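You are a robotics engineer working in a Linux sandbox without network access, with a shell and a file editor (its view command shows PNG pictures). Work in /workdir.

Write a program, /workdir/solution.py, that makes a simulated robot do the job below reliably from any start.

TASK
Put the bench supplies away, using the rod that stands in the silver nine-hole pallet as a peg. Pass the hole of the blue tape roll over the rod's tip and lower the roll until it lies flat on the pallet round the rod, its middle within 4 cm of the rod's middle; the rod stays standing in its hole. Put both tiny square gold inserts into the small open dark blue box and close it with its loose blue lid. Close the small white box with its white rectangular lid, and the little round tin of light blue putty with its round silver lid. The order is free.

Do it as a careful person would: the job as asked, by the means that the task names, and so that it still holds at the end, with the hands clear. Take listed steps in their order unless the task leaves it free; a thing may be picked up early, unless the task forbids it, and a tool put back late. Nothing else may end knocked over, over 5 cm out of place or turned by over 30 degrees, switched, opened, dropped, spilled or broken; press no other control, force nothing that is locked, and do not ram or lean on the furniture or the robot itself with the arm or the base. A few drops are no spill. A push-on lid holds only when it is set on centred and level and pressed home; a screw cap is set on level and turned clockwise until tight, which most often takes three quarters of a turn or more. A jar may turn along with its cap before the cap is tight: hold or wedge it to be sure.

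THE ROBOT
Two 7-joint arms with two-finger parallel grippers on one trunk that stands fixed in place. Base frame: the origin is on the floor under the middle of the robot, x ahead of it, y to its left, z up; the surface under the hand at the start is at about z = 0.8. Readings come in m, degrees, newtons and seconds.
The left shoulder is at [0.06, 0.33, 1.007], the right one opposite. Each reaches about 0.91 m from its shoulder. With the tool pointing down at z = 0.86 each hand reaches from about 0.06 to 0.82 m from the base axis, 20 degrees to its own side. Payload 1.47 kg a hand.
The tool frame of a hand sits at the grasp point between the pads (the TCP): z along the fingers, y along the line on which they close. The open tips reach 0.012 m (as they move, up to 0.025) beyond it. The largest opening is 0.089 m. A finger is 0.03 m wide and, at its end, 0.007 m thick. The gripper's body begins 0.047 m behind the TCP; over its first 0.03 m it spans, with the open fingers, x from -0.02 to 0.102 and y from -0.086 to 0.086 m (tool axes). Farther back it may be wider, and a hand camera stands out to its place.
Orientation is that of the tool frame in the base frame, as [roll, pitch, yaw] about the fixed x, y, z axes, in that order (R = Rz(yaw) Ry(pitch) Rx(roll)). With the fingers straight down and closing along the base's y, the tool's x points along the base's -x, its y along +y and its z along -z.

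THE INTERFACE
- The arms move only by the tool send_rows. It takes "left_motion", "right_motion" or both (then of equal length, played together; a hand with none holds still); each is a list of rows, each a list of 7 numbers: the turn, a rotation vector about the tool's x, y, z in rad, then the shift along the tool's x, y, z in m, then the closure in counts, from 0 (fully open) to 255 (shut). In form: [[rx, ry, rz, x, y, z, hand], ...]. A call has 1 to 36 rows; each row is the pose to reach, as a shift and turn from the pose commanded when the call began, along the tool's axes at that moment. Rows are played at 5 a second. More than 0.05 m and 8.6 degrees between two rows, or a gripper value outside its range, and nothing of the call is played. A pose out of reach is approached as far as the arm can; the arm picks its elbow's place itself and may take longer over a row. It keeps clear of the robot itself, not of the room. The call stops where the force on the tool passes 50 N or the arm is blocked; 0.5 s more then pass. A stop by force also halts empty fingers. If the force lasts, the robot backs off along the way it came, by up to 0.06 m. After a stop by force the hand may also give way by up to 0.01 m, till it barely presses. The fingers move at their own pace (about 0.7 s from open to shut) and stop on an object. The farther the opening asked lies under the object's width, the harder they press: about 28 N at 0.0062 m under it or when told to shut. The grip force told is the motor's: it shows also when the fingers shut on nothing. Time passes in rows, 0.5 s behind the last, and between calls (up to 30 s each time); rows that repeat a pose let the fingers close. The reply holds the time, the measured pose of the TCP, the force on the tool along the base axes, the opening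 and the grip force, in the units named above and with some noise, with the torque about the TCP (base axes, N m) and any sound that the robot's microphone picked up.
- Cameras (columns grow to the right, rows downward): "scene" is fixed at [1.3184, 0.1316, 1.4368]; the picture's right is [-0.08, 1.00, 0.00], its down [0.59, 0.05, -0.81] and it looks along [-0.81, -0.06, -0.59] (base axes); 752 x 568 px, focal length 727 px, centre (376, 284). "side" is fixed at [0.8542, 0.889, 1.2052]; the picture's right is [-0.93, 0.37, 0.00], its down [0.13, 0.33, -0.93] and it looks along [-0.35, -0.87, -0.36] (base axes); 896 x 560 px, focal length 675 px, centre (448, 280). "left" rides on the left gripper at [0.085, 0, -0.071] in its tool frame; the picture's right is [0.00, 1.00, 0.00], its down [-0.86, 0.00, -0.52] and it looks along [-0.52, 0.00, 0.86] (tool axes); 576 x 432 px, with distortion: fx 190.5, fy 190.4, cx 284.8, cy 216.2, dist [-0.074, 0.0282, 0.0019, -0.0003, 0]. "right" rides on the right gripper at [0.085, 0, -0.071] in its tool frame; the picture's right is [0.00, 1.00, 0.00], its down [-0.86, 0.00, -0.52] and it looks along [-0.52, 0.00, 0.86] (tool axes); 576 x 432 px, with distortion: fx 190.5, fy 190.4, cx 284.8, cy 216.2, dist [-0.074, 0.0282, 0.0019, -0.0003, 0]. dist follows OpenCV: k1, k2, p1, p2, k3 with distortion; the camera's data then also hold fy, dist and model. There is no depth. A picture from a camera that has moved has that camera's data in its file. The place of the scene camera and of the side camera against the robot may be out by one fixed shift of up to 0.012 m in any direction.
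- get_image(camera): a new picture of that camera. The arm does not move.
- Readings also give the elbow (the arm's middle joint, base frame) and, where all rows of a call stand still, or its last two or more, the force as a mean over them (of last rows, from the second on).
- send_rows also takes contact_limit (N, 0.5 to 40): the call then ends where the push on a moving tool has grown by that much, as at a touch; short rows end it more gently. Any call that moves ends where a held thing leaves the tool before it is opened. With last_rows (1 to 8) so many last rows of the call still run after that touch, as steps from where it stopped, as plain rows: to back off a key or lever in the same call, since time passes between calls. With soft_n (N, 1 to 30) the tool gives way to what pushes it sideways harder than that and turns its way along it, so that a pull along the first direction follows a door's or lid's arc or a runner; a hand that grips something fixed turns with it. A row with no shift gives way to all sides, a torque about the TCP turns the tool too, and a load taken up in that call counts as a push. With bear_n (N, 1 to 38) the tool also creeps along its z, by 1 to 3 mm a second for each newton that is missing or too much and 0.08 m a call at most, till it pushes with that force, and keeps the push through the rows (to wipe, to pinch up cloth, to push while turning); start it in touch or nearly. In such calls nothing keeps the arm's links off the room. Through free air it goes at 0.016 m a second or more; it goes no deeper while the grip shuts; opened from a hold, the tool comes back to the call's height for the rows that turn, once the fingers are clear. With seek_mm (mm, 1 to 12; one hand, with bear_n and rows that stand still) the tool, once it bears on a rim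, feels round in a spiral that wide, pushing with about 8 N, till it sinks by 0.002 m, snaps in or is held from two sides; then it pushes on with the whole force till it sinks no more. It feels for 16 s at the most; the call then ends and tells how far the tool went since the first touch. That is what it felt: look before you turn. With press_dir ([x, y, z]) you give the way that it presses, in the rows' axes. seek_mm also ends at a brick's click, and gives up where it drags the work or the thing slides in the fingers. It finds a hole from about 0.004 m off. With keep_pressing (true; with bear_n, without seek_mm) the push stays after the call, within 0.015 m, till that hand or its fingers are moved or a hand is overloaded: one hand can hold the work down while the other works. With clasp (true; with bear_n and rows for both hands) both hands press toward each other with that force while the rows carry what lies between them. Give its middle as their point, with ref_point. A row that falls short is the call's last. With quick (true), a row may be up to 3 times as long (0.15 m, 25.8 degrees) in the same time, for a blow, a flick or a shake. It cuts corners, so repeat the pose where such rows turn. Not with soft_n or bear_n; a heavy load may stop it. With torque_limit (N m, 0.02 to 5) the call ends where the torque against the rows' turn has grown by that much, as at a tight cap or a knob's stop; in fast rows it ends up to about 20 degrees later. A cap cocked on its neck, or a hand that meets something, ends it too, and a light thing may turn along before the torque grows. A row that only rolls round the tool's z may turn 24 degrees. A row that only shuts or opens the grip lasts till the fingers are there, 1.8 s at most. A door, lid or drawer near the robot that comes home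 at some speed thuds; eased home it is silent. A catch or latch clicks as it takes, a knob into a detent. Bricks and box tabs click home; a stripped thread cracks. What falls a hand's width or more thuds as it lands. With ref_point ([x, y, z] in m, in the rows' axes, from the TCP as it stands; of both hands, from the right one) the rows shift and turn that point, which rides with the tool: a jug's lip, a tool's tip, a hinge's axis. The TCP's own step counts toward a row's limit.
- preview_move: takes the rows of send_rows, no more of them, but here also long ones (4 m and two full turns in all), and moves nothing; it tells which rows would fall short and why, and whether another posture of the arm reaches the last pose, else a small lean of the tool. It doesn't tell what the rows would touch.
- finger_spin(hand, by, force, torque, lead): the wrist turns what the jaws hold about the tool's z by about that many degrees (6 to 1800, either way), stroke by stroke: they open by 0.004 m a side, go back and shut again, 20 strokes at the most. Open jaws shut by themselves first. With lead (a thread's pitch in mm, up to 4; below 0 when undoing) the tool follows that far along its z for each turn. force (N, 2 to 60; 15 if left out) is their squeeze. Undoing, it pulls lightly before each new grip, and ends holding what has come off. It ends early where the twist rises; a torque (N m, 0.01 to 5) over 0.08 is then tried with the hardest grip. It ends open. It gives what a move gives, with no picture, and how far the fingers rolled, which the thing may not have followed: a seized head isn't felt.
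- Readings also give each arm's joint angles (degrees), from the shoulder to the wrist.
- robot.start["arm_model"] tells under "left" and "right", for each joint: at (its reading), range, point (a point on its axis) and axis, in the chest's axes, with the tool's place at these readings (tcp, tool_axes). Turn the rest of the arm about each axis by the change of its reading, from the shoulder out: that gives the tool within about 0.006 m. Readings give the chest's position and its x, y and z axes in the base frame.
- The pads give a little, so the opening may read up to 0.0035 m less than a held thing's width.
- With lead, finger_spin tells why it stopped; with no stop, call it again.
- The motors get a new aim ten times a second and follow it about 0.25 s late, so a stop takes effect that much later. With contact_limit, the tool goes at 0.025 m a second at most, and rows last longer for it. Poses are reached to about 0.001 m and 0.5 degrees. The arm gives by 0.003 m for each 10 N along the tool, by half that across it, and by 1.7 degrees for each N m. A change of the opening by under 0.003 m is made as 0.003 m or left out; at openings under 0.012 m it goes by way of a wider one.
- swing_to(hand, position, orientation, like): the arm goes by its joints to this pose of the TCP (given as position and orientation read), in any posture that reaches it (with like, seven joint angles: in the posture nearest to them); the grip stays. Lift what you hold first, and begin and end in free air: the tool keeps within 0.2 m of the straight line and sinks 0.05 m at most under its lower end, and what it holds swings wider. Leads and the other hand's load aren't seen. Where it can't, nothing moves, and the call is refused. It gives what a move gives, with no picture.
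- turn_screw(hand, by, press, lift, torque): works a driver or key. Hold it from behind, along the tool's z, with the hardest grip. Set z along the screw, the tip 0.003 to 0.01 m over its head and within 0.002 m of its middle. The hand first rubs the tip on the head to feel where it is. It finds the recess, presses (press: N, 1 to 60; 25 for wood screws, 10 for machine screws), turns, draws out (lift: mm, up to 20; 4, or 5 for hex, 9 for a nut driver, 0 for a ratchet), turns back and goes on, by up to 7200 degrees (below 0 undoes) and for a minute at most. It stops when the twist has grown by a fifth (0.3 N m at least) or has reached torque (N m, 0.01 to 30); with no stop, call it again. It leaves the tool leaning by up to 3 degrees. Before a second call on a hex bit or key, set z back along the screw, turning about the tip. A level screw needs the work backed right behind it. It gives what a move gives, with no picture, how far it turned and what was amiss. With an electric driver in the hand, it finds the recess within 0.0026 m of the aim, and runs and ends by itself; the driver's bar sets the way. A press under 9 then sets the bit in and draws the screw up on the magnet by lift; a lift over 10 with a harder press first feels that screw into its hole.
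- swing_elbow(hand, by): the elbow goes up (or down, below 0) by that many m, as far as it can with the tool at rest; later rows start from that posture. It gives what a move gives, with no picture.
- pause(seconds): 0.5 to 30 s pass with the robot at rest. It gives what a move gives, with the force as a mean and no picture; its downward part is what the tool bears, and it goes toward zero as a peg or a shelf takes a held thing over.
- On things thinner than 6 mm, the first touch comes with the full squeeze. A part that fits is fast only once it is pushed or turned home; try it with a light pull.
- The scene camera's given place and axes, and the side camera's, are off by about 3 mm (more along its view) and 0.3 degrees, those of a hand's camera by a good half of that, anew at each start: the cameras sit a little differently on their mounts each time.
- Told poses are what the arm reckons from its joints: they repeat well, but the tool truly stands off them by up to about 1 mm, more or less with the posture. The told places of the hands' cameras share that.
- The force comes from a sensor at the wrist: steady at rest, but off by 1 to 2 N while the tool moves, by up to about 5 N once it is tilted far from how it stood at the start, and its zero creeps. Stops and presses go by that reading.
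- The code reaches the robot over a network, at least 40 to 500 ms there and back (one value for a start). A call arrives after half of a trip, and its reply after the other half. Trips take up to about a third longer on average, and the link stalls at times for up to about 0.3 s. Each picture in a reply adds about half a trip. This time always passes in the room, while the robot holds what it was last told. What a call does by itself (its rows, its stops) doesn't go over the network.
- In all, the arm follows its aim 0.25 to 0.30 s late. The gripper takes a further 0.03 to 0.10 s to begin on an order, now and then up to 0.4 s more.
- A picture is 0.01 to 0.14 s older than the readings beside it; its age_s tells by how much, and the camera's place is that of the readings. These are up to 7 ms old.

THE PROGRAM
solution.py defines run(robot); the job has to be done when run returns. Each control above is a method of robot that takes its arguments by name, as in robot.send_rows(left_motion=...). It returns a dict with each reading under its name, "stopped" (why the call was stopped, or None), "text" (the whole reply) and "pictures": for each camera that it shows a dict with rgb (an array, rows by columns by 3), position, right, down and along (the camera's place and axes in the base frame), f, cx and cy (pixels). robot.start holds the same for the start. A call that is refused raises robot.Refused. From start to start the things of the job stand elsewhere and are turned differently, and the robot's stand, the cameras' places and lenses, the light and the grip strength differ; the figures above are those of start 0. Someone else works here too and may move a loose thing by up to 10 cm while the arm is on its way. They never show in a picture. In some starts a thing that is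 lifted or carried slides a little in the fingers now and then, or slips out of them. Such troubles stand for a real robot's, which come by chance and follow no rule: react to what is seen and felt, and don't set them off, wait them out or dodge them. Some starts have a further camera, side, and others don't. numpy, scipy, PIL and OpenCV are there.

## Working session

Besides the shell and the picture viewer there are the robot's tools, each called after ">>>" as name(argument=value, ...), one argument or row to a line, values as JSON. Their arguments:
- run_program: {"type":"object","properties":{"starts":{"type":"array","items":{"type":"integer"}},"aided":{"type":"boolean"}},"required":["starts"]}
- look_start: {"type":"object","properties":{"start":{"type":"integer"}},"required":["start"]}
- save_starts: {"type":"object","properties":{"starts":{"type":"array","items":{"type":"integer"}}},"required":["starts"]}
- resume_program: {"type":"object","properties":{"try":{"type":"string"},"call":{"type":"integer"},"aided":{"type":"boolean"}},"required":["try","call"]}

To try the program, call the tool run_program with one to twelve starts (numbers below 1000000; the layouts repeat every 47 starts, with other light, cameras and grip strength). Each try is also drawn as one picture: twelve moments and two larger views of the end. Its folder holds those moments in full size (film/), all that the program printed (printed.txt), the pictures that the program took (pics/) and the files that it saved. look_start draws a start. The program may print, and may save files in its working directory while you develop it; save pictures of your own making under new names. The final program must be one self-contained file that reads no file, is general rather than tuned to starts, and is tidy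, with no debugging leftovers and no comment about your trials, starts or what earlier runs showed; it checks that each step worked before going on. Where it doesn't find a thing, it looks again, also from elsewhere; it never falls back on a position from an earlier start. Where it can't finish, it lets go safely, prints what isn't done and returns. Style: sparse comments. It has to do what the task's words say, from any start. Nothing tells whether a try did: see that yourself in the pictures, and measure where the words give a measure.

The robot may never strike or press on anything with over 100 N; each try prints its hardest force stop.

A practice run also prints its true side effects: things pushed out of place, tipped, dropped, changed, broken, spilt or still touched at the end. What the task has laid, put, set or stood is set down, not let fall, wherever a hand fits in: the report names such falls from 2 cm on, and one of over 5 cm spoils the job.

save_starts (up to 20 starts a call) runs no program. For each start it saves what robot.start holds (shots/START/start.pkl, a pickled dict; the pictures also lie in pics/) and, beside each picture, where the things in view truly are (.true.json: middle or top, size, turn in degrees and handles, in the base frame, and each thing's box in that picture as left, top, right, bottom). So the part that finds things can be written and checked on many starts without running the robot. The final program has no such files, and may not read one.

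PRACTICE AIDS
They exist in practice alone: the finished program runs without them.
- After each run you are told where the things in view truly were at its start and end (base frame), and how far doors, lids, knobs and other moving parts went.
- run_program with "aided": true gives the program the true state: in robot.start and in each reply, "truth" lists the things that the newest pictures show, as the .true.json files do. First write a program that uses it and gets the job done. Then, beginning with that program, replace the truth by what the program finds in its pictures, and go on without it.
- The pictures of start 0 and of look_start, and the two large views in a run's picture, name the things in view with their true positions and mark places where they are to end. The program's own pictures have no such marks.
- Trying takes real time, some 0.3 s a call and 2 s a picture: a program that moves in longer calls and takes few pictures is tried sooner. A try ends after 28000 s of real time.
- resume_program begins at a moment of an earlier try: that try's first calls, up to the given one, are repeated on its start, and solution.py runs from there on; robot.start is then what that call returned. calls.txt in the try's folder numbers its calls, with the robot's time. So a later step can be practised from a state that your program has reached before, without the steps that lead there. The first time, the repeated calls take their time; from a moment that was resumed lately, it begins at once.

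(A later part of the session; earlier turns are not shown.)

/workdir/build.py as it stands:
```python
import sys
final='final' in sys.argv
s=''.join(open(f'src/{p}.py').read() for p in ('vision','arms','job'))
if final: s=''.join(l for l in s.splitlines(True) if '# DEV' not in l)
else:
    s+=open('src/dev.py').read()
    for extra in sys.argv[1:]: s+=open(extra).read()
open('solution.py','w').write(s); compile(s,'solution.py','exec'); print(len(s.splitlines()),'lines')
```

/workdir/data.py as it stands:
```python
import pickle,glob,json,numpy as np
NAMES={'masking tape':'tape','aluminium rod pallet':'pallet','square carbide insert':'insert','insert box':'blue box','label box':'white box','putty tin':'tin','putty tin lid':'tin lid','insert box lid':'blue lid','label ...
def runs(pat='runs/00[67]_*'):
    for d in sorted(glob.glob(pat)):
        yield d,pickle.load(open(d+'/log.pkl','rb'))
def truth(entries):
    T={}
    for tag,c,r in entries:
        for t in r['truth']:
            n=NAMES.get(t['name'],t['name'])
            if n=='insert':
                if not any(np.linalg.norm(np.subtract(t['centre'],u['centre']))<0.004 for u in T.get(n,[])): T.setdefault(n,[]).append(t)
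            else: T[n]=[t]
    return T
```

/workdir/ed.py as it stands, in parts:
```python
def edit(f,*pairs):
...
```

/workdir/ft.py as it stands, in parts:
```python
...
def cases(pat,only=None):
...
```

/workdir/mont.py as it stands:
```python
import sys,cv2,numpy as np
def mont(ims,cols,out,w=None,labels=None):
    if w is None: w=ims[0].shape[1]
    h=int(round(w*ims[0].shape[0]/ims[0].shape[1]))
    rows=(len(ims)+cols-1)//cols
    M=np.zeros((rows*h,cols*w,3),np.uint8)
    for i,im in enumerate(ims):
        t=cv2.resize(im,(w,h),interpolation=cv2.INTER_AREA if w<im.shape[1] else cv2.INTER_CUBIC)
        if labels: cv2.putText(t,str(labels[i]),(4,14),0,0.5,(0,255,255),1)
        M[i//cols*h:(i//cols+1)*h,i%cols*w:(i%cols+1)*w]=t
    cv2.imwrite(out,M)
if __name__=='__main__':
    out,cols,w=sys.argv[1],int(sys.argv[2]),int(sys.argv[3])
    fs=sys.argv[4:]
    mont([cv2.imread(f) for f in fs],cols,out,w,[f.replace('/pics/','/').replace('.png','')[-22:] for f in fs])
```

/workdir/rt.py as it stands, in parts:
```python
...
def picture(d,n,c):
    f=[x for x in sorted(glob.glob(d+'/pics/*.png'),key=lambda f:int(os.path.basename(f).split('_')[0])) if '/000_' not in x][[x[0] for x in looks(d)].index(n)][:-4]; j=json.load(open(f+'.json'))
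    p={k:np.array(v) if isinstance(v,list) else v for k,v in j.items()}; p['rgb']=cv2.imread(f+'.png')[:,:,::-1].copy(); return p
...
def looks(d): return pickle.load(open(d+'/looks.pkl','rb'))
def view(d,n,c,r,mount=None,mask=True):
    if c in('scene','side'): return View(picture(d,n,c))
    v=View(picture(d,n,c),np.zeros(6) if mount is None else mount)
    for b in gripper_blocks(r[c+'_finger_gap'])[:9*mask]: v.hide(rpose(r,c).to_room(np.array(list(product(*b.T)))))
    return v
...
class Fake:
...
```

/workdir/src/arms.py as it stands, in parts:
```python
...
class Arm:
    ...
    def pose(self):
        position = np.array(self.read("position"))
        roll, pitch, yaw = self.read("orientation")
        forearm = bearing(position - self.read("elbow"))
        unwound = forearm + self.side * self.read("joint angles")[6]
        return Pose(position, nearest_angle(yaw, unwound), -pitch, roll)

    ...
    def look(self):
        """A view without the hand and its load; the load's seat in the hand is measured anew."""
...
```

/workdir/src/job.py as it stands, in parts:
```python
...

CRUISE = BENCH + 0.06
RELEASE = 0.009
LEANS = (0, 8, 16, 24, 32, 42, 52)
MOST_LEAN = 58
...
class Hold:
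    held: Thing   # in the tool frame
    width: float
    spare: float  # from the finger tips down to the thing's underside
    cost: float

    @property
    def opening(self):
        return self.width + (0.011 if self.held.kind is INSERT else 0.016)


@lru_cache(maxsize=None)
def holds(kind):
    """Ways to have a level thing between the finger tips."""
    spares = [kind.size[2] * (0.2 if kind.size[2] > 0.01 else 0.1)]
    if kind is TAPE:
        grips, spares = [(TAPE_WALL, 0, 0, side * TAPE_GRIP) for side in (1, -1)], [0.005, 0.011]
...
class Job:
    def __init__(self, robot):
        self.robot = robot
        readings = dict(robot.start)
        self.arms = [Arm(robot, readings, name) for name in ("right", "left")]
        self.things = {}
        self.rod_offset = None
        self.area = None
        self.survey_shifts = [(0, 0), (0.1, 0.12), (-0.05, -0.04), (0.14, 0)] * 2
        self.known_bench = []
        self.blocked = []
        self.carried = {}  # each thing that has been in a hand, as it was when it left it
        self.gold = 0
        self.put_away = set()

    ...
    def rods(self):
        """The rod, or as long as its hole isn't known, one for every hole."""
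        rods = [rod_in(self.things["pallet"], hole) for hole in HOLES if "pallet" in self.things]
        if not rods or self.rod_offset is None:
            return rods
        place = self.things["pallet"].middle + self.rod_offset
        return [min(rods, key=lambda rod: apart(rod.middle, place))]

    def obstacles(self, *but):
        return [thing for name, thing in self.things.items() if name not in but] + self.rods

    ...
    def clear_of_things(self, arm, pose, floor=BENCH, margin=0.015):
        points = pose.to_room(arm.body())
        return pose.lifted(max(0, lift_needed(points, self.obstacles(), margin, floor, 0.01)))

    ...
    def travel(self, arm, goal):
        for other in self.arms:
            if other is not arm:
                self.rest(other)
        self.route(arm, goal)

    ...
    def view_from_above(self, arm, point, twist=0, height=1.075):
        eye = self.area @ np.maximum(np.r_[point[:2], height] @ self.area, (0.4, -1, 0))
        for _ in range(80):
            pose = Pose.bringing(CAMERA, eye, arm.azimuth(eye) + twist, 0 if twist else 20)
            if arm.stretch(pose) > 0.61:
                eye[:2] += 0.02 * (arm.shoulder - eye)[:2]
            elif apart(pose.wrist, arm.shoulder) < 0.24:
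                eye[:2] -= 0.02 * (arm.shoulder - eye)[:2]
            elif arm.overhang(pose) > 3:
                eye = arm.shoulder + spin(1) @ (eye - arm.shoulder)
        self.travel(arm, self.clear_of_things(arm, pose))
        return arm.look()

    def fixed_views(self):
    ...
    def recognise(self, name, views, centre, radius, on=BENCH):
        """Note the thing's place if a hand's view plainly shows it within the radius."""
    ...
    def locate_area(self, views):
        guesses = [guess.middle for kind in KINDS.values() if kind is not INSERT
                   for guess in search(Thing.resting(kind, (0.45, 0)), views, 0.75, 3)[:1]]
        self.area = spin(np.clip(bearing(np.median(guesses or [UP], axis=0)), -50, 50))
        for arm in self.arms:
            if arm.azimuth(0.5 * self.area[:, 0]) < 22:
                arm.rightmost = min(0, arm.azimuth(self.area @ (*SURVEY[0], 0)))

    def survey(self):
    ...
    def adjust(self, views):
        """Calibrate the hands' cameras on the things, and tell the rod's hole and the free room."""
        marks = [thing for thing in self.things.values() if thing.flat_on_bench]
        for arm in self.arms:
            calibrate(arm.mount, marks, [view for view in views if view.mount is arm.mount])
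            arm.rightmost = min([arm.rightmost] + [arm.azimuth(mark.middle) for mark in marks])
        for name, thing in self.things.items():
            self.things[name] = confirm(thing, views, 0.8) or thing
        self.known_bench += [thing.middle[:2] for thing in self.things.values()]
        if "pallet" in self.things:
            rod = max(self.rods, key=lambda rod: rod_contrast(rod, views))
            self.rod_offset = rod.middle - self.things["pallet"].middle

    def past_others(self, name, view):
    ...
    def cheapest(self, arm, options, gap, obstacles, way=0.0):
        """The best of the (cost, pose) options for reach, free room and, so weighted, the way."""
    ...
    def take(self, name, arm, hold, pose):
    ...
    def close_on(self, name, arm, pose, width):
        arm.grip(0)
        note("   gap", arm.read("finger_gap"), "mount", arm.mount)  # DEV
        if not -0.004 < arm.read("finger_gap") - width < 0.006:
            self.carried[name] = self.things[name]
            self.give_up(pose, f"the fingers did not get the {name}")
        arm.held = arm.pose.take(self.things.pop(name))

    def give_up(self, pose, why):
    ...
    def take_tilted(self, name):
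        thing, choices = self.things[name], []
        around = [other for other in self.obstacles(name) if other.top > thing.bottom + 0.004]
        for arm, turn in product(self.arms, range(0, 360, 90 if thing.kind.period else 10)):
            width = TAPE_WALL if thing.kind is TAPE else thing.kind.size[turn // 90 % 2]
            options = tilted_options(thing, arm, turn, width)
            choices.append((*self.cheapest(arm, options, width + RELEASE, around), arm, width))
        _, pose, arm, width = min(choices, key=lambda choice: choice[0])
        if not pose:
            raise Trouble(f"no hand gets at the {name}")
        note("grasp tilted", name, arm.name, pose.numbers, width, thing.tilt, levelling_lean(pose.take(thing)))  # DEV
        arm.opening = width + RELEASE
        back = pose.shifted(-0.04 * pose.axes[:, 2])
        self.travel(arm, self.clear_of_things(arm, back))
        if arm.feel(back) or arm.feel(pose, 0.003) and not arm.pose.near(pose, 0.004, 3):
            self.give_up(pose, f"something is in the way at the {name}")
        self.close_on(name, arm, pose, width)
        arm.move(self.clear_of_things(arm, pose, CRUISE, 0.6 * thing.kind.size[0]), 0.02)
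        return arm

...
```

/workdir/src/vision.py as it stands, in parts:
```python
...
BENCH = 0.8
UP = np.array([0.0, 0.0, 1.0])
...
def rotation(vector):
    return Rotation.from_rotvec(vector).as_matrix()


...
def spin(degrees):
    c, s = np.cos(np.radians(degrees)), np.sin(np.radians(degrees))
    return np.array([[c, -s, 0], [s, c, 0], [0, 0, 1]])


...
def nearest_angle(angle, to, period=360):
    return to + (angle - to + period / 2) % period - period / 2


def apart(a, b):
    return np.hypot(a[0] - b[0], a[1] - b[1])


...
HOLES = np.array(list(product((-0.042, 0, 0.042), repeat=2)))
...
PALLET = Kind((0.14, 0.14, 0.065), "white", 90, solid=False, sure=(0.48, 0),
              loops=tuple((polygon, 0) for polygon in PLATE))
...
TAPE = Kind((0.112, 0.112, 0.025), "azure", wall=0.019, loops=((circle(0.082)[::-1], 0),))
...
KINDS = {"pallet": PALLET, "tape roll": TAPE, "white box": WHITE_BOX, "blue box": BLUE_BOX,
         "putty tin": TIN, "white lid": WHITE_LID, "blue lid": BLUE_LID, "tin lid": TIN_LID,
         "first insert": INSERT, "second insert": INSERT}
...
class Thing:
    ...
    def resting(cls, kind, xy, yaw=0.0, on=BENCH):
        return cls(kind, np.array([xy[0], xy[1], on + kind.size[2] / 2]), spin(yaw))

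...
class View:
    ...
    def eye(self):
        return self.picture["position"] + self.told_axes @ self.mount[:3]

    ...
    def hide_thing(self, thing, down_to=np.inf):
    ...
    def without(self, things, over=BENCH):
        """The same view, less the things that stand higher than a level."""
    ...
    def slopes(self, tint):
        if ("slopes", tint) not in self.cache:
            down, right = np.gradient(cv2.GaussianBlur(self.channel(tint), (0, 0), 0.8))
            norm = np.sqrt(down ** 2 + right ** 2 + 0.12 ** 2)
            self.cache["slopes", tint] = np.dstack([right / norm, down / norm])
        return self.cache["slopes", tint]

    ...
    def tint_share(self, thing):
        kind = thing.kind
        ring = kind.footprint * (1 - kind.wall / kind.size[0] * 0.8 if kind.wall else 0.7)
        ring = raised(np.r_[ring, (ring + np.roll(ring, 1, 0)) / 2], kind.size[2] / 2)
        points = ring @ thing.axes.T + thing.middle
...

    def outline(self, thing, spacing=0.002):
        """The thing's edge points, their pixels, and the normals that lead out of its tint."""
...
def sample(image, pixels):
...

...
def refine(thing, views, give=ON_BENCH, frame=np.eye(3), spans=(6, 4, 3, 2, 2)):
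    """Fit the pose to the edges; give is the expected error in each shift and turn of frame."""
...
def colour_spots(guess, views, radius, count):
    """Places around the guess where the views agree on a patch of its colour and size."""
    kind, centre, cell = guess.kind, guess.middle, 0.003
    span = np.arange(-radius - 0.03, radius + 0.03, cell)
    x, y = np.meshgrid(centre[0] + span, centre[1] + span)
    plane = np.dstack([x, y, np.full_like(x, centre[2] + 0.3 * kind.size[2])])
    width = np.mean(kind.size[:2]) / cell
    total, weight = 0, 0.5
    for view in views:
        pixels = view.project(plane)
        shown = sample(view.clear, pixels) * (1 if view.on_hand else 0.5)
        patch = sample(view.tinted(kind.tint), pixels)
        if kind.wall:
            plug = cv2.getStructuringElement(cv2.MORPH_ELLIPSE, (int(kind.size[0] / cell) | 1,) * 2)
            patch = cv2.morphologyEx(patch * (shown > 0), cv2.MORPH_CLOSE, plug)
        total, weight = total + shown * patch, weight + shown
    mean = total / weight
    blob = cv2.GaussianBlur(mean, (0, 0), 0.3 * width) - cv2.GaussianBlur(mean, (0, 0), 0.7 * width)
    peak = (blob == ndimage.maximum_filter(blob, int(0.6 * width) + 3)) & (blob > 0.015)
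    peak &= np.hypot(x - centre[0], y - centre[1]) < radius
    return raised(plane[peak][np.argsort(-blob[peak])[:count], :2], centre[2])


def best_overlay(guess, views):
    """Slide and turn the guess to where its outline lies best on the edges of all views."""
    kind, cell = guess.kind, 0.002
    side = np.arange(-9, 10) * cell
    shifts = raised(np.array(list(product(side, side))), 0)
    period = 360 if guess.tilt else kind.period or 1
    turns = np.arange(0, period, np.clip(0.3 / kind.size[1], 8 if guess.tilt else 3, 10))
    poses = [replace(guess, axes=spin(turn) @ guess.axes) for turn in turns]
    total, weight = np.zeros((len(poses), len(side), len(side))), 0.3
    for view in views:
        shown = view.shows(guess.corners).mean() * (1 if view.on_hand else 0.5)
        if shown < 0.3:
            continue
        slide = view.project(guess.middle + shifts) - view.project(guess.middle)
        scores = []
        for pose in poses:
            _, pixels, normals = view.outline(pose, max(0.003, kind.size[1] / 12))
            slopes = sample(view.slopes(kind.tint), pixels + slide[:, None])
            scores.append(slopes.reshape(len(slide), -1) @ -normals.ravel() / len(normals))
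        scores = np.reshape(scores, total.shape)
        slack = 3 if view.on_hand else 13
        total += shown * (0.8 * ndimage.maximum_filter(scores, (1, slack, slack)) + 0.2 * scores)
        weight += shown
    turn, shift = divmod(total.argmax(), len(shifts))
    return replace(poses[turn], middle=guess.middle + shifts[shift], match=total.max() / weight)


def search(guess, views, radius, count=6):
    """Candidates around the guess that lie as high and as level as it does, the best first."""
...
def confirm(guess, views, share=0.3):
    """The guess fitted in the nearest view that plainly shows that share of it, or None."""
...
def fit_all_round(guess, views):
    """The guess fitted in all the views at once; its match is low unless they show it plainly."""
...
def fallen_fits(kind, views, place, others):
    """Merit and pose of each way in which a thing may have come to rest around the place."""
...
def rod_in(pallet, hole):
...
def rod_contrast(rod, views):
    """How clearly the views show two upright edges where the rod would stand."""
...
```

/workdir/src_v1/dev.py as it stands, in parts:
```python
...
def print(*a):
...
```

```bash
cd /workdir && python3 sq.py 020; sed -n '/DONE blue/,$p' runs/020_start10/notes.txt | cut -c1-200 | head -70
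```

```text
start10 refit s <white> s <tin> refit <first> <second> refit s <blue> 148:slip refit 176:unseen pallet refit refit 188: pallet is not to be seen 226:MISSING at first pallet gt12/-34 246: something is in way at tape roll gt12/-34 262: something is in way at tape roll gt24/-22 278: something is in way at tape roll gt24/-22 295: something is in way at tape roll gt-12/34 313: something is in way at tape roll gt/-46 328: something is in way at tape roll gt/-46 343: something is in way at tape roll gt12/-33 359: something is in way at tape roll gt24/-21 refit <tape> end 417 633.3s elbow -.4069
start15 <white> s <tin> refit <first> refit <second> <blue> <tape> end 175 297.0s elbow -.3750
start24 <white> <tin> <first> <second> <blue> 164:slip <tape> end 202 319.2s elbow -.3610
start30 <white> s <tin> <first> <second> s <blue> <tape> end 161 267.2s elbow -.3940
137 207.6 DONE blue lid
140 211.5 grasp tape roll right [.5110 -.3987 .8339 .0000 24.0] .0208 [-.0043 .0455 .0216]
144 216.8    close .9877 [.0001 .0002 .0004] False
145 219.9    touch .0003
147 222.4    gap .0212 mount [.0003 .0005 -.0011 .0007 .0011 .0008]
148 225.9   >> send_rows {} ight hand): the held thing left the tool {}
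148 225.9 PRINT tape roll: it slipped from the fingers
152 228.9 elbow [-.1541 -.0829 .2411]
153 230.2   >> swing_elbow {}  {'right hand out of reach, approached as far as the arm can': 'row 1'}
156 233.8 elbow [-.0573 -.0809 .2812]
157 235.2   >> swing_elbow {}  {'right hand out of reach, approached as far as the arm can': 'row 1'}
163 242.7 refound tape roll [.4324 -.6107 .8125] 0 .9865
166 249.5 grasp tape roll right [.4582 -.5725 .8339 -40.0 24.0] .0208 [-.0043 .0455 .0216]
170 254.7    close .9879 [-.0000 .0001 .0004] False
171 257.8    touch .0004
173 261.1    gap .0212 mount [.0003 .0005 -.0011 .0007 .0011 .0008]
176 265.9    refit .4099 True -> .8014 [.0014 -.0001 .0015] [-1.6 7.9 -.3297]
176 265.9 unseen pallet
179 269.4    refit .7210 True -> .8204 [.0011 .0002 .0008] [-.1287 3.3 .0129]
185 277.6    refit .6450 True -> .8068 [-.0002 -.0009 .0037] [.6139 3.9 .1244]
188 281.9 PRINT tape roll: the pallet is not to be seen
188 281.9 set down tape roll [.3308 -.5617 .8400 -47.8 8.9] -7.3
190 286.4 set down tape roll [.3439 -.5937 .8400 -92.8 8.9] -49.9
192 289.7 set down tape roll [.2990 -.5484 .8400 -2.8 8.9] 39.6
226 332.2 MISSING at first pallet
229 338.8 survey white lid 1.00 2mm; tin lid 0.82 2mm; blue lid 1.00 1mm; tape roll 0.00 4mm; pallet 0.60 8mm; rod 0.00 4mm MISSING
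229 338.8 elbow [-.1463 -.1376 .2202]
230 340.4   >> swing_elbow {}  {'right hand out of reach, approached as far as the arm can': 'row 1'}
236 346.5 elbow [-.0580 -.0730 .2831]
237 347.8   >> swing_elbow {}  {'right hand out of reach, approached as far as the arm can': 'row 1'}
243 355.1 refound tape roll [.2995 -.5990 .8502] 47 .9761
243 355.1 grasp tilted tape roll right [.3403 -.6191 .8680 -118.1 12.0] .0208 47 -34.6
246 362.5 PRINT tape roll: something is in the way at the tape roll
259 379.7 refound tape roll [.2995 -.5990 .8501] 47 .9853
259 379.7 grasp tilted tape roll right [.2600 -.5763 .8666 -118.0 12.0] .0208 47 -34.6
262 386.7 PRINT tape roll: something is in the way at the tape roll
275 403.2 refound tape roll [.2996 -.5991 .8501] 47 .9725
275 403.2 grasp tilted tape roll right [.3413 -.6176 .8678 -118.0 24.0] .0208 47 -22.6
278 411.3 PRINT tape roll: something is in the way at the tape roll
285 419.9 elbow [-.0527 -.0881 .2801]
286 421.2   >> swing_elbow {}  {'right hand out of reach, approached as far as the arm can': 'row 1'}
292 428.7 refound tape roll [.2997 -.5989 .8499] 46 .9844
292 428.7 grasp tilted tape roll right [.2610 -.5747 .8666 -118.1 24.0] .0208 46 -22.4
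295 437.4 PRINT tape roll: something is in the way at the tape roll
302 446.0 elbow [-.0529 -.0866 .2802]
303 447.3   >> swing_elbow {}  {'right hand out of reach, approached as far as the arm can': 'row 1'}
309 454.7 refound tape roll [.2999 -.5989 .8499] 46 .9795
309 454.7 grasp tilted tape roll right [.3408 -.6190 .8675 61.9 -12.0] .0208 46 34.4
313 467.1 PRINT tape roll: something is in the way at the tape roll
326 484.4 refound tape roll [.2999 -.5990 .8500] 46 .9804
326 484.4 grasp tilted tape roll right [.2597 -.5776 .8665 -118.0 .0000] .0208 46 -46.4
328 490.9 PRINT tape roll: something is in the way at the tape roll
341 507.1 refound tape roll [.3003 -.5988 .8499] 46 .9818
341 507.1 grasp tilted tape roll right [.3404 -.6201 .8674 -118.0 .0000] .0208 46 -46.2
343 512.6 PRINT tape roll: something is in the way at the tape roll
356 529.5 refound tape roll [.3007 -.5979 .8496] 46 .9838
356 529.5 grasp tilted tape roll right [.3434 -.6127 .8614 -111.0 12.0] .0208 46 -33.3
359 537.0 PRINT tape roll: something is in the way at the tape roll
372 553.1 refound tape roll [.3007 -.5981 .8496] 46 .9847
372 553.1 grasp tilted tape roll right [.3441 -.6113 .8617 -111.0 24.0] .0208 46 -21.4
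376 564.6    gap .0220 mount [.0007 .0000 -.0018 -.0013 .0005 -.0028]
377 566.1 set down tape roll [.4128 -.5251 .8286 -35.4 -21.3] -6.5
394 591.4 refound tape roll [.3832 -.5606 .8125] 0 .9808
397 598.2 grasp tape roll right [.4091 -.5226 .8339 -40.0 24.0] .0208 [-.0043 .0455 .0216]
401 603.9    close .9961 [-.0001 -.0001 .0011] False
402 607.0    touch .0003
404 609.8    gap .0212 mount [.0007 .0000 -.0018 -.0013 .0005 -.0028]
407 614.6    refit .5362 True -> .8168 [.0027 -.0007 .0012] [-1.480 5.4 .1485]
407 614.6 place pallet [.2191 -.6804 .8996 -100.0 18.6] held [-.0017 .0448 .0228] .8168
407 614.6    err load [.0006 .0007 .0010] box [.0033 .0058 -.0005] tilt 6 6.0
```

View /workdir/runs/020_start10/film.png

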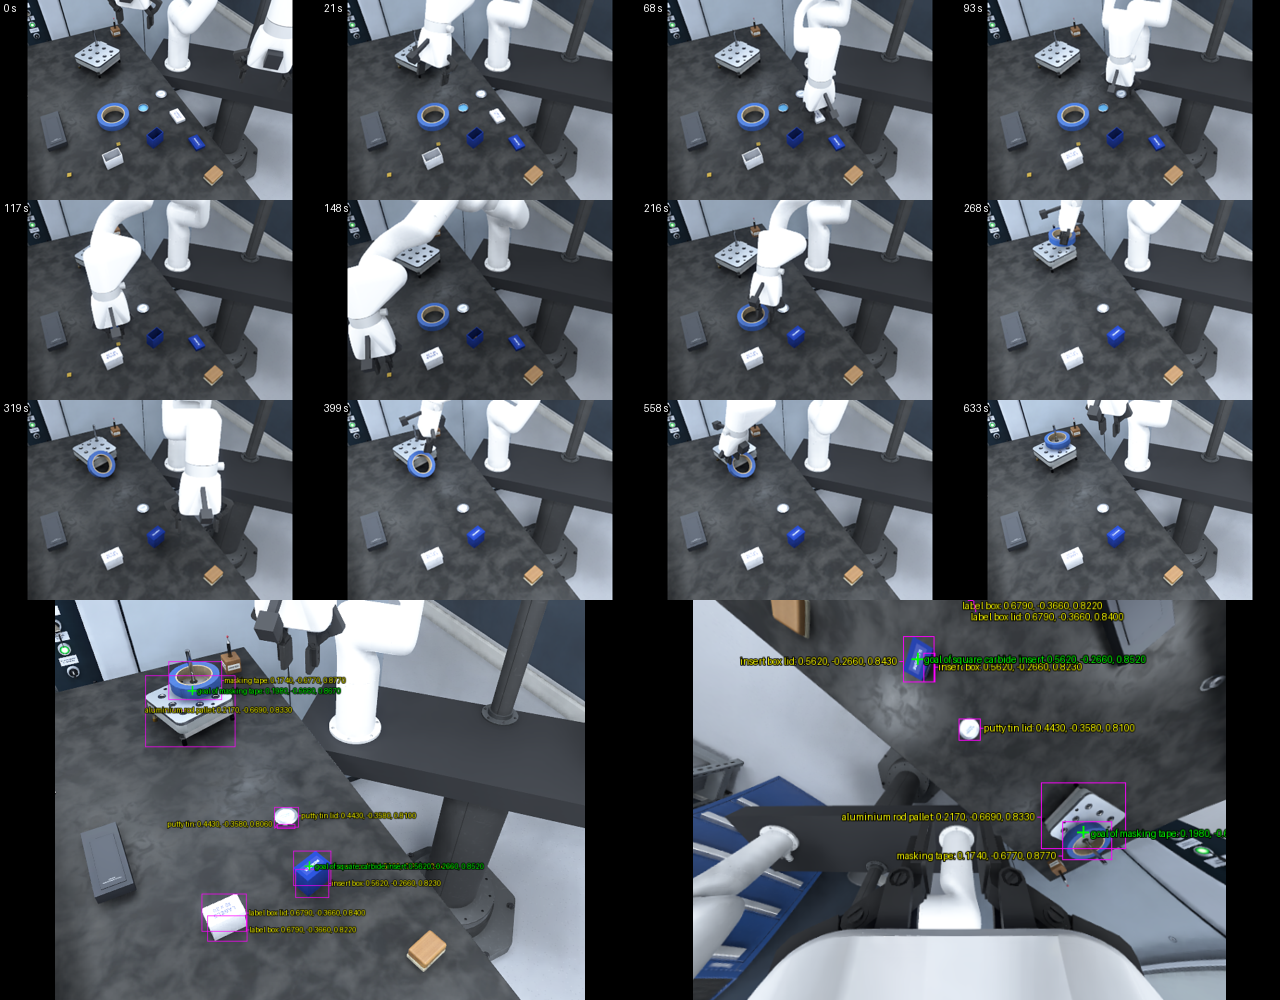

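```bash
cd /workdir && cat rt.py; python3 - <<'E'
from rt import *
d='runs/020_start10'
L=looks(d)
last=None
for x in L:
    for t in x[2].get('truth',[]):
        if 'pallet' in t['name']:
            s=(tuple(np.round(t['centre'],3)),t['yaw'])
            if s!=last: print(x[0],s); last=s
E
sed -n '1,12p' runs/020_start10/notes.txt | cut -c1-250; sed -n '145,150p;172,178p' runs/020_start10/calls.txt | cut -c1-160
```

```text
import sys,pickle,json,glob,os
exec(open('solution.py').read().split('# ---- development only')[0])
def note(*a): pass
from mont import mont
from data import NAMES
np.set_printoptions(precision=1,suppress=True,linewidth=200)
def picture(d,n,c):
    f=[x for x in sorted(glob.glob(d+'/pics/*.png'),key=lambda f:int(os.path.basename(f).split('_')[0])) if '/000_' not in x][[x[0] for x in looks(d)].index(n)][:-4]; j=json.load(open(f+'.json'))
    p={k:np.array(v) if isinstance(v,list) else v for k,v in j.items()}; p['rgb']=cv2.imread(f+'.png')[:,:,::-1].copy(); return p
def rpose(r,c):
    o=r[c+'_orientation']; return Pose(np.array(r[c+'_position']),o[2],-o[1],o[0])
def looks(d): return pickle.load(open(d+'/looks.pkl','rb'))
def view(d,n,c,r,mount=None,mask=True):
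    if c in('scene','side'): return View(picture(d,n,c))
    v=View(picture(d,n,c),np.zeros(6) if mount is None else mount)
    for b in gripper_blocks(r[c+'_finger_gap'])[:9*mask]: v.hide(rpose(r,c).to_room(np.array(list(product(*b.T)))))
    return v
def draw(v,things,scale=1,box=None,at=None):
    im=v.picture['rgb'][:,:,::-1].copy()
    im=cv2.resize(im,None,fx=scale,fy=scale,interpolation=cv2.INTER_CUBIC)
    for t in things:
        _,px,n=v.outline(t)
        for a,b in zip(px,n):
            if abs(a).max()<2000: cv2.circle(im,tuple(int(x) for x in (a+.5)*scale),1,(0,255,0),-1)
    if box is not None: im=cv2.getRectSubPix(im,(box*scale,box*scale),tuple(float(x) for x in ((v.project(things[0].middle) if at is None else np.array(at))+.5)*scale))
    return im
if __name__=='__main__':
    d=glob.glob('runs/'+sys.argv[1])[0]; a,b=int(sys.argv[2]),int(sys.argv[3])
    L=[x for x in looks(d) if a<=x[0]<=b][:12]; crop=len(sys.argv)>4
    ims=[picture(d,n,c)['rgb'][:,:,::-1] for n,c,r in L]
    mont([i[90:300,148:428] if crop else i for i in ims],min(len(L),4 if crop else 3),'v/a.png',400 if crop else 520,[x[0] for x in L])
class Fake:
    class Refused(Exception): pass
    def __init__(s,k): s.start=pickle.load(open(f'shots/{k}/start.pkl','rb'))
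def survey_views(d): 
    L=looks(d); n=int([l for l in open(d+'/notes.txt') if 'survey' in l][0].split()[0])
    return [view(d,*x) for x in L if x[0]<=n]
3 ((np.float64(0.245), np.float64(-0.64), np.float64(0.833)), -15.0)
152 ((np.float64(0.217), np.float64(-0.669), np.float64(0.833)), -27.0)
 29  35.5 elbow [-.0849 -.0790 .2743]
 30  36.8   >> swing_elbow {}  {'right hand out of reach, approached as far as the arm can': 'row 1'}
 33  42.1 survey pallet 0.75 7mm; tape roll 1.00 2mm; white box 1.00 2mm; blue box 0.83 1mm; putty tin 1.00 1mm; white lid 0.99 2mm; blue lid 0.99 2mm; tin lid 0.86 1mm; first insert 1.00 2mm; second insert 1.00 1mm; rod 0.00 2mm 
 36  57.9 grasp white lid right [.4367 -.2294 .8267 45.0 .0000] .0350 [.0000 -.0000 .0207]
 40  62.5    close 1.000 [-.0000 -.0001 .0000] False
 41  65.3    touch .0004
 43  68.0    gap .0348 mount [.0003 .0005 -.0011 .0007 .0011 .0008]
 46  72.7    refit 1.000 False -> 1.000 [.0011 .0004 .0018] [-.0000 -.1465 .0000]
 46  72.7 place white box [.6771 -.3660 .8725 -42.1 .1465] held [.0013 .0004 .0225] 1.000
 46  72.7    err load [.0013 -.0006 -.0002] box [.0015 -.0004 .0000] tilt 0 .4892
 49  77.3 lid sunk -.0035
 50  79.7   >> send_rows {'bear_n': 14, 'seek_mm': 3} d bears again, or is held from two sides {'the right went': [-0.0002, -0.0001, -0.0007]}
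145 219.9 s send_rows
146 221.2 s send_rows
147 222.4 s send_rows
148 225.9 s send_rows
149 226.7 s send_rows
150 227.8 s send_rows
172 259.0 s send_rows
173 261.1 s send_rows
174 264.8 s send_rows
175 265.9 s pause
176 266.0 s get_image
177 268.3 s send_rows
178 269.4 s pause
```

```bash
cd /workdir && python3 rt.py 020_start10 166 189 && echo ok
```

```text
ok
```

View /workdir/v/a.png

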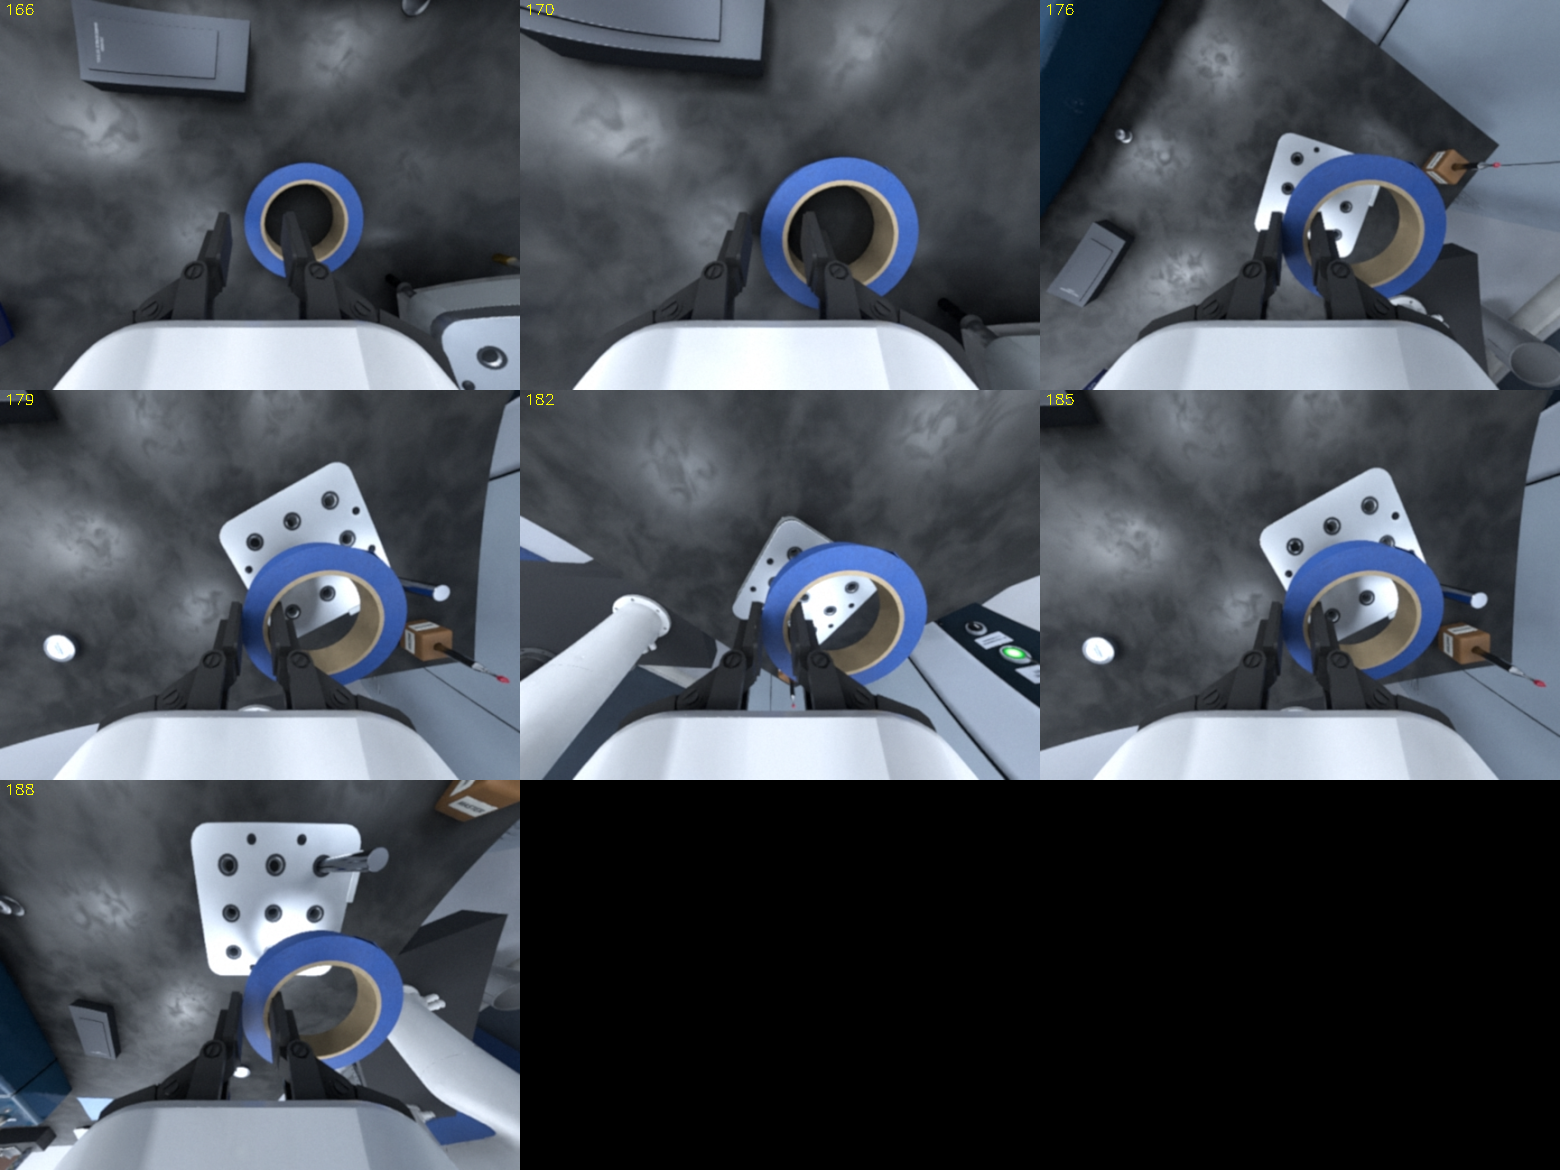

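```bash
cd /workdir && python3 - <<'E'
from rt import *
d='runs/020_start10'
L=[x for x in looks(d) if 176<=x[0]<=188]
mount=np.array([.0003,.0005,-.0011,.0007,.0011,.0008])
V=[]
for x in L:
    v=view(d,*x,mount=mount)
    t=[t for t in x[2]['truth'] if 'tape' in t['name']][0]
    v.hide_thing(Thing(TAPE,np.array(t['centre']),np.eye(3)))
    V.append(v)
true=Thing.resting(PALLET,(0.217+.003,-0.669+.006),-27)
for v in V:
    f=refine(true,[v]); print('refine',f.match,(f.middle-true.middle)*1000,f.yaw, sample(v.clear,v.outline(f)[1]).sum(),len(v.outline(f)[1]))
old=Thing.resting(PALLET,(0.245,-0.64))
for VV in ([V[0]],V[1:2],V[1:3],V[1:4],V[1:5]):
    print('spots',(colour_spots(old,VV,0.2,6)-true.middle)[:,:2].ravel()*1000)
    for g in search(old,VV,0.2):
        c=confirm(g,VV,0.8)
        print('  ',round(g.match,2),(g.middle-true.middle)*1000,round(g.yaw),c and c.match)
E
```

```text
refine 0.7739827570088319 [ 2.  -9.4  1. ] -26.88942261220224 196.83105 396
refine 0.7185943655990981 [ 2.5 -8.2  2.2] -26.567904702050907 258.07422 396
refine 0.9314275079686777 [ 3.8 -8.4  0.9] -27.02683557916011 159.80273 396
refine 0.7991587815836886 [ 2.8 -8.1  2.2] -27.136955077791143 240.94824 396
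refine 0.3584061834107782 [ 1.9 -6.4  0.4] -29.36939296950515 284.26953 396
spots [ 32. -51. -40.  27.]
   0.12 [ 16. -63.   0.] 60 None
   0.11 [-34.   9.   0.] 57 None
spots [ 29. -45.]
   0.18 [ 41. -27.   0.] 63 None
spots [  5. -51.]
   0.15 [ 21. -63.   0.] 63 None
spots [ 11. -48.]
   0.14 [ 19. -62.   0.] 60 None
spots [  8. -33.]
   0.12 [ -8. -27.   0.] 33 None
```

```bash
cd /workdir && cat ed.py && python3 - <<'E'
from ft import *
for d,n,name,c,tilt,views,others in cases('019_start2[56]'):
    if n not in (299,972): continue
    print(d,n,name,c*1000,tilt,[(o.kind.size,(o.middle*1000).round()) for o in others if apart(o.middle,c)<0.15])
    kind=KINDS[name]
    for m,f in fallen_fits(kind,views,views[0].eye,others): print('  ',round(m,2),(f.middle-c)*1000,f.tilt)
    mont([v.picture['rgb'][:,:,::-1] for v in views],4,f'v/b{n}.png',400)
a=[cv2.imread(f'v/b{n}.png') for n in (299,972)]
cv2.imwrite('v/a.png',np.vstack(a))
E
```

```text
def edit(f,*pairs):
    s=open(f).read()
    for a,b in pairs:
        if isinstance(a,tuple):
            i=s.index(a[0]); j=s.index(a[1],i) if a[1] else len(s); s=s[:i]+b+s[j:]
        else:
            assert s.count(a)==1,(a,s.count(a)); s=s.replace(a,b)
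    open(f,'w').write(s)
runs/019_start25 299 tape roll [476. -81. 877.] 0.0 [((0.112, 0.112, 0.025), array([465., -95., 913.])), ((0.14, 0.14, 0.065), array([477., -88., 833.])), ((0.038, 0.038, 0.011), array([456.,  39., 806.])), ((0.046, 0.046, 0.0064), array([456.,  39., 810.]))]
runs/019_start26 972 tape roll [ 401. -233.  870.] 20.0 [((0.14, 0.14, 0.065), array([ 401., -320.,  833.]))]
```

View /workdir/v/a.png

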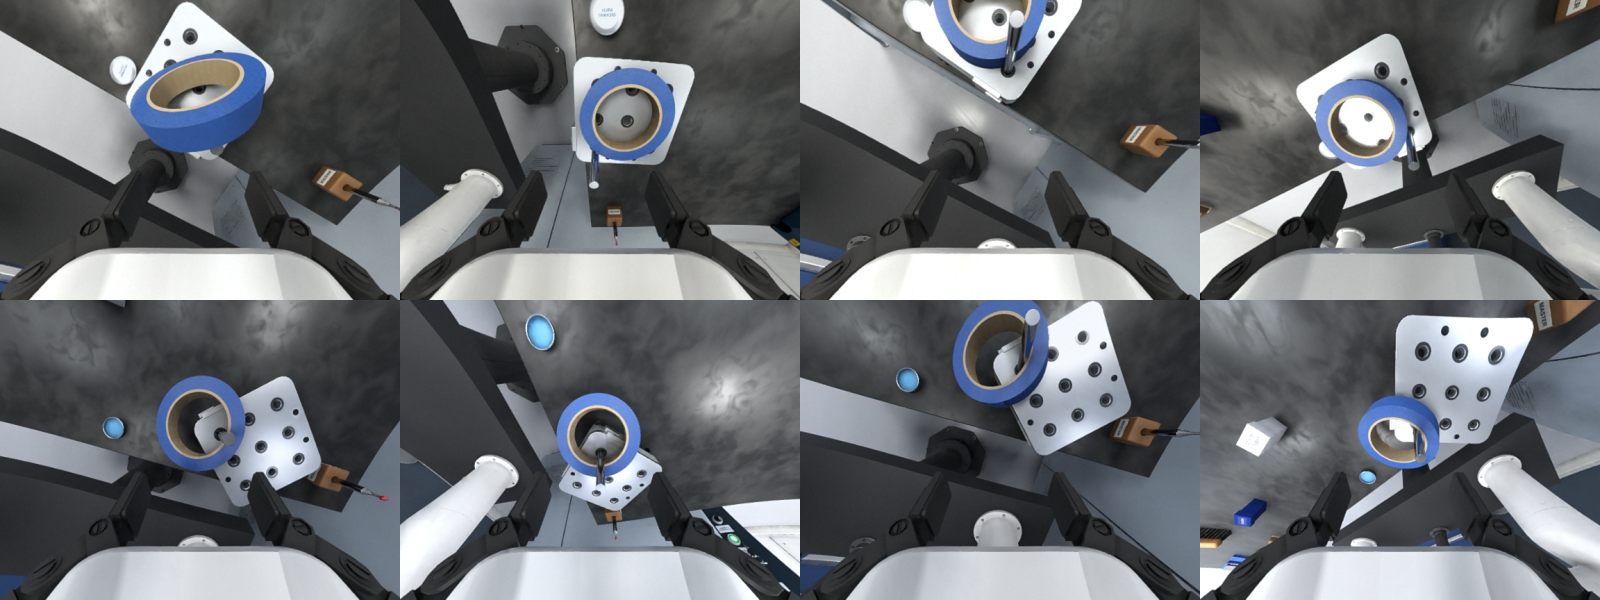

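```bash
cd /workdir && python3 - <<'E'
from ft import *
for d,n,name,c,tilt,views,others in cases('019_start2[56]'):
    if n not in (299,972): continue
    kind=KINDS[name]; others=[o for o in others if o.kind is not TAPE]
    p=[o for o in others if o.kind is PALLET][0]
    print(n)
    for turn in (0*UP,0.35*np.eye(3)[0]):
        way=replace(Thing.resting(kind,p.middle,on=p.top),axes=rotation(turn))
        shown=[v.without(others,way.top-kind.size[2]) for v in views]
        print(' spots',((colour_spots(way,shown,0.105,3)-c)*1000)[:,:2].ravel())
        for g in search(way,shown,0.105,3):
            f=fit_all_round(g,shown); print('  ',round(g.match,2),(g.middle-c)*1000,'->',round(f.match,2),(f.middle-c)*1000,f.tilt,[round(v.tint_share(f),2) for v in shown])
E
```

```text
299
 spots [-5. -7.]
   0.48 [-1.  1.  1.] -> 0.68 [-0.3  1.   0.1] 1 [np.float32(0.44), np.float32(1.0), np.float32(0.9), np.float32(1.0)]
 spots [-5. -7.]
   0.36 [-1.  3.  1.] -> 0.68 [-0.3  1.   0.1] 1 [np.float32(0.44), np.float32(1.0), np.float32(0.91), np.float32(1.0)]
972
 spots []
 spots []
```

```bash
cd /workdir && python3 - <<'E'
from ed import edit
edit('src/vision.py',
("    span = np.arange(-radius - 0.03, radius + 0.03, cell)\n",
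 "    extent = radius + 0.02 + kind.size[1]\n    span = np.arange(-extent, extent, cell)\n"),
("""    side = np.arange(-9, 10) * cell
""","""    reach = 28 if kind is PALLET else 9
    side = np.arange(-reach, reach + 1) * cell
"""))
edit('src/job.py',
("""        self.travel(arm, self.clear_of_things(arm, pose))
        return arm.look()
""","""        floor = BENCH if self.rods else OVER_ROD
        self.travel(arm, self.clear_of_things(arm, pose, floor))
        return arm.look()
"""),
("CRUISE = BENCH + 0.06\n","CRUISE = BENCH + 0.06\nOVER_ROD = BENCH + 0.16\n"),
("""        arm.held = arm.pose.take(self.things.pop(name))
""","""        self.origin = self.things[name].middle
        arm.held = arm.pose.take(self.things.pop(name))
"""),
("""        self.gold = 0
""","""        self.origin = None  # where the last thing was taken from
        self.gold = 0
"""),
("""        for arm in self.arms:
            aside = partial(self.set_down, toward=arm.pose.position)
            for put_down in (aside, aside, self.lower_and_let_go):
""","""        put_back = partial(self.set_down, toward=self.origin)
        for arm in self.arms:
            for put_down in (put_back, put_back, self.lower_and_let_go):
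"""),
("""        thing, choices = self.things[name], []
""","""        thing, choices = self.things[name], []
        play = 0.026 if thing.kind is TAPE else RELEASE
"""),
("self.cheapest(arm, options, width + RELEASE, around)","self.cheapest(arm, options, width + play, around)"),
("        arm.opening = width + RELEASE\n","        arm.opening = width + play\n"))
E
python3 build.py; python3 - <<'E'
from rt import *
import time
d='runs/020_start10'
L=[x for x in looks(d) if 176<=x[0]<=188]
mount=np.array([.0003,.0005,-.0011,.0007,.0011,.0008])
V=[]
for x in L:
    v=view(d,*x,mount=mount)
    t=[t for t in x[2]['truth'] if 'tape' in t['name']][0]
    v.hide_thing(Thing(TAPE,np.array(t['centre']),np.eye(3)))
    V.append(v)
true=Thing.resting(PALLET,(0.217+.006,-0.669-.002),-27)
old=Thing.resting(PALLET,(0.245,-0.64))
for VV in ([V[0]],V[1:2],V[2:3],V[3:4],V[4:5],V[1:3],V[1:4],V[1:5]):
    t0=time.time()
    for g in search(old,VV,0.2):
        c=confirm(g,VV,0.8)
        print('  ',round(g.match,2),(g.middle-true.middle)*1000,round(g.yaw),c and (round(c.match,2),(c.middle-true.middle)*1000))
    print(time.time()-t0)
E
```

```text
1613 lines
   0.4 [-5.  4.  0.] 63 (np.float64(0.77), array([-1. , -1.4,  0. ]))
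   0.23 [ 7. -8.  0.] 63 (np.float64(0.77), array([-1. , -1.4,  0. ]))
0.8151841163635254
   0.27 [-9. 10.  0.] 63 None
0.5045385360717773
   0.05 [86. 90.  0.] 51 None
   0.04 [121. -49.   0.] 72 None
   0.0 [ -91. -103.    0.] 0 None
1.024155616760254
   0.27 [-9. 11.  0.] 63 None
0.3602285385131836
   0.32 [-2.  2.  0.] 60 (np.float64(0.73), array([-1.5, -1.6,  0. ]))
   0.1 [197.  62.   0.] 36 None
   0.05 [192. -95.   0.] 42 None
1.2072217464447021
   0.33 [-2.  7.  0.] 63 (np.float64(0.79), array([-0.2, -0.2,  0. ]))
0.835289716720581
   0.35 [-4.  7.  0.] 63 (np.float64(0.8), array([-0.2, -0.2,  0. ]))
1.2936601638793945
   0.42 [-2.  3.  0.] 63 (np.float64(0.73), array([-1.5, -1.6,  0. ]))
1.2399468421936035
```

```bash
cd /workdir && cat > reg.py <<'E'
from rt import *
import time
N={'masking tape':'tape roll','aluminium rod pallet':'pallet','insert box':'blue box','label box':'white box','putty tin':'putty tin','putty tin lid':'tin lid','insert box lid':'blue lid','label box lid':'white lid','square carbide insert':'insert','carbide rod blank':'rod'}
seen=set(); low={}
for d in sorted(glob.glob('runs/0*_start*'),reverse=True):
    k=int(d.split('start')[1])
    if k in seen or not os.path.exists(d+'/looks.pkl') or k%2!=int(sys.argv[1]): continue
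    try:
        L=looks(d); n=int([l for l in open(d+'/notes.txt') if 'survey' in l][0].split()[0]); L=[x for x in L if x[0]<=n]
    except Exception: continue
    T={}
    for x in L:
        for t in x[2].get('truth') or []:
            if t['name'] in N: T.setdefault(N[t['name']],[]).append(t['centre'])
    if not T: continue
    seen.add(k); t0=time.time()
    job=Job(Fake(0)); m={'left':job.arms[1].mount,'right':job.arms[0].mount}
    V=[view(d,*x,mount=m.get(x[1])) for x in L]
    V=[v for v,x in zip(V,L) if not(v.on_hand and x[2][x[1]+'_position'][2]>1.12)]
    centre=np.mean([v.eye for v in V if v.on_hand],0)
    for name in KINDS: job.recognise(name,V,centre,0.7)
    job.adjust(V); out=[]
    for name,t in [*job.things.items(),('rod',job.rods[0] if job.rods else None)]:
        c=T.get('insert' if 'insert' in name else name)
        if not c or t is None: continue
        e=min(apart(u,t.middle) for u in c)
        low[name]=min(low.get(name,1),round(float(t.match),2))
        if e>(0.009 if name=='pallet' else 0.004): out.append('%s %.0f'%(name,1000*e))
    print(k,[n for n in KINDS if n not in job.things] or '',*out,'%.0fs;'%(time.time()-t0),end=' ',flush=True)
print(low)
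E
python3 - <<'E'
from ed import edit
edit('src/vision.py',
("""        scores = []
        for pose in poses:""","""        field, scores = view.slopes(kind.tint) * view.clear[..., None], []
        for pose in poses:"""),
("sample(view.slopes(kind.tint), pixels + slide[:, None])","sample(field, pixels + slide[:, None])"))
E
python3 build.py; (python3 reg.py 0 > /tmp/r0 2>&1 & python3 reg.py 1 > /tmp/r1 2>&1; wait); cat /tmp/r0 /tmp/r1
```

```text
1613 lines
Still running in the background as job /tmp/bash_jobs.1000/88c8c9f5f09f (pid 5270).
```

```bash
cat /tmp/r0; echo; cat /tmp/r1; top -bn1 | head -12
```

```text
30  29s; 24  42s; 10  30s; 26  38s; 18  41s; 8  38s; 66  39s; 20  37s; 12  39s; 22  27s; 16  34s; 62  35s; 58  36s; 4  rod 4 31s; 2  24s; 14  21s; 6  22s; 
15  35s; 25  37s; 21  34s; 9  34s; 27  39s; 19  40s; 13  36s; 7  36s; 5  36s; 17  25s; 11  37s; 23  35s; 1  32s; 3  38s; {'pallet': 0.73, 'tape roll': 0.87, 'white box': 0.83, 'blue box': 0.86, 'putty tin': 0.94, 'white lid': 0.84, 'blue lid': 1, 'tin lid': 0.82, 'first insert': 1, 'second insert': 0.9, 'rod': 0.0}
top - 06:33:15 up  5:16,  0 users,  load average: 2.81, 3.58, 2.19
Tasks: 84 total, 2 running, 82 sleep, 0 d-sleep, 0 stopped, 0 zombie
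%Cpu(s): 56.1 us,  2.4 sy,  0.0 ni, 41.5 id,  0.0 wa,  0.0 hi,  0.0 si,  0.0 st 
MiB Mem :   3984.7 total,   2892.5 free,    814.8 used,    508.5 buff/cache     
MiB Swap:      0.0 total,      0.0 free,      0.0 used.   3169.9 avail Mem 

  PID USER      PR  NI    VIRT    RES    SHR S  %CPU  %MEM     TIME+ COMMAND
 5276 agent     20   0  970480 513624  49128 R 108.9  12.6  10:22.22 python3.13
    1 root      10 -10   66508  13912  10036 S   0.0   0.3   1:48.43 process_a+
    2 root      20   0       0      0      0 S   0.0   0.0   0:00.01 kthreadd
    3 root      20   0       0      0      0 S   0.0   0.0   0:00.00 pool_work+
    4 root       0 -20       0      0      0 I   0.0   0.0   0:00.00 kworker/R+
```

```bash
cd /workdir && kill -- -$(cat /tmp/bash_jobs.1000/88c8c9f5f09f/pid) 2>/dev/null; python3 - <<'E'
from ed import edit
edit('src/job.py',
(("    @property\n    def rods(self):","    def obstacles"),'''    @property
    def rods(self):
        """The rod, or as long as its hole isn't known, one for every hole."""
        pallet = self.things.get("pallet")
        if not pallet or not self.rod_seat:
            return [rod_in(pallet, hole) for hole in HOLES if pallet]
        yaw, hole = self.rod_seat
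        return [rod_in(replace(pallet, axes=spin(nearest_angle(pallet.yaw, yaw, 90))), hole)]

'''),
("        self.rod_offset = None\n","        self.rod_seat = None  # the pallet's turn and the hole\n"),
('''        if "pallet" in self.things:
            rod = max(self.rods, key=lambda rod: rod_contrast(rod, views))
            self.rod_offset = rod.middle - self.things["pallet"].middle
''','''        pallet = self.things.get("pallet")
        if pallet and not self.rod_seat:
            hole = max(HOLES, key=lambda hole: rod_contrast(rod_in(pallet, hole), views))
            self.rod_seat = pallet.yaw, hole
'''))
E
python3 build.py
```

```text
1614 lines
```

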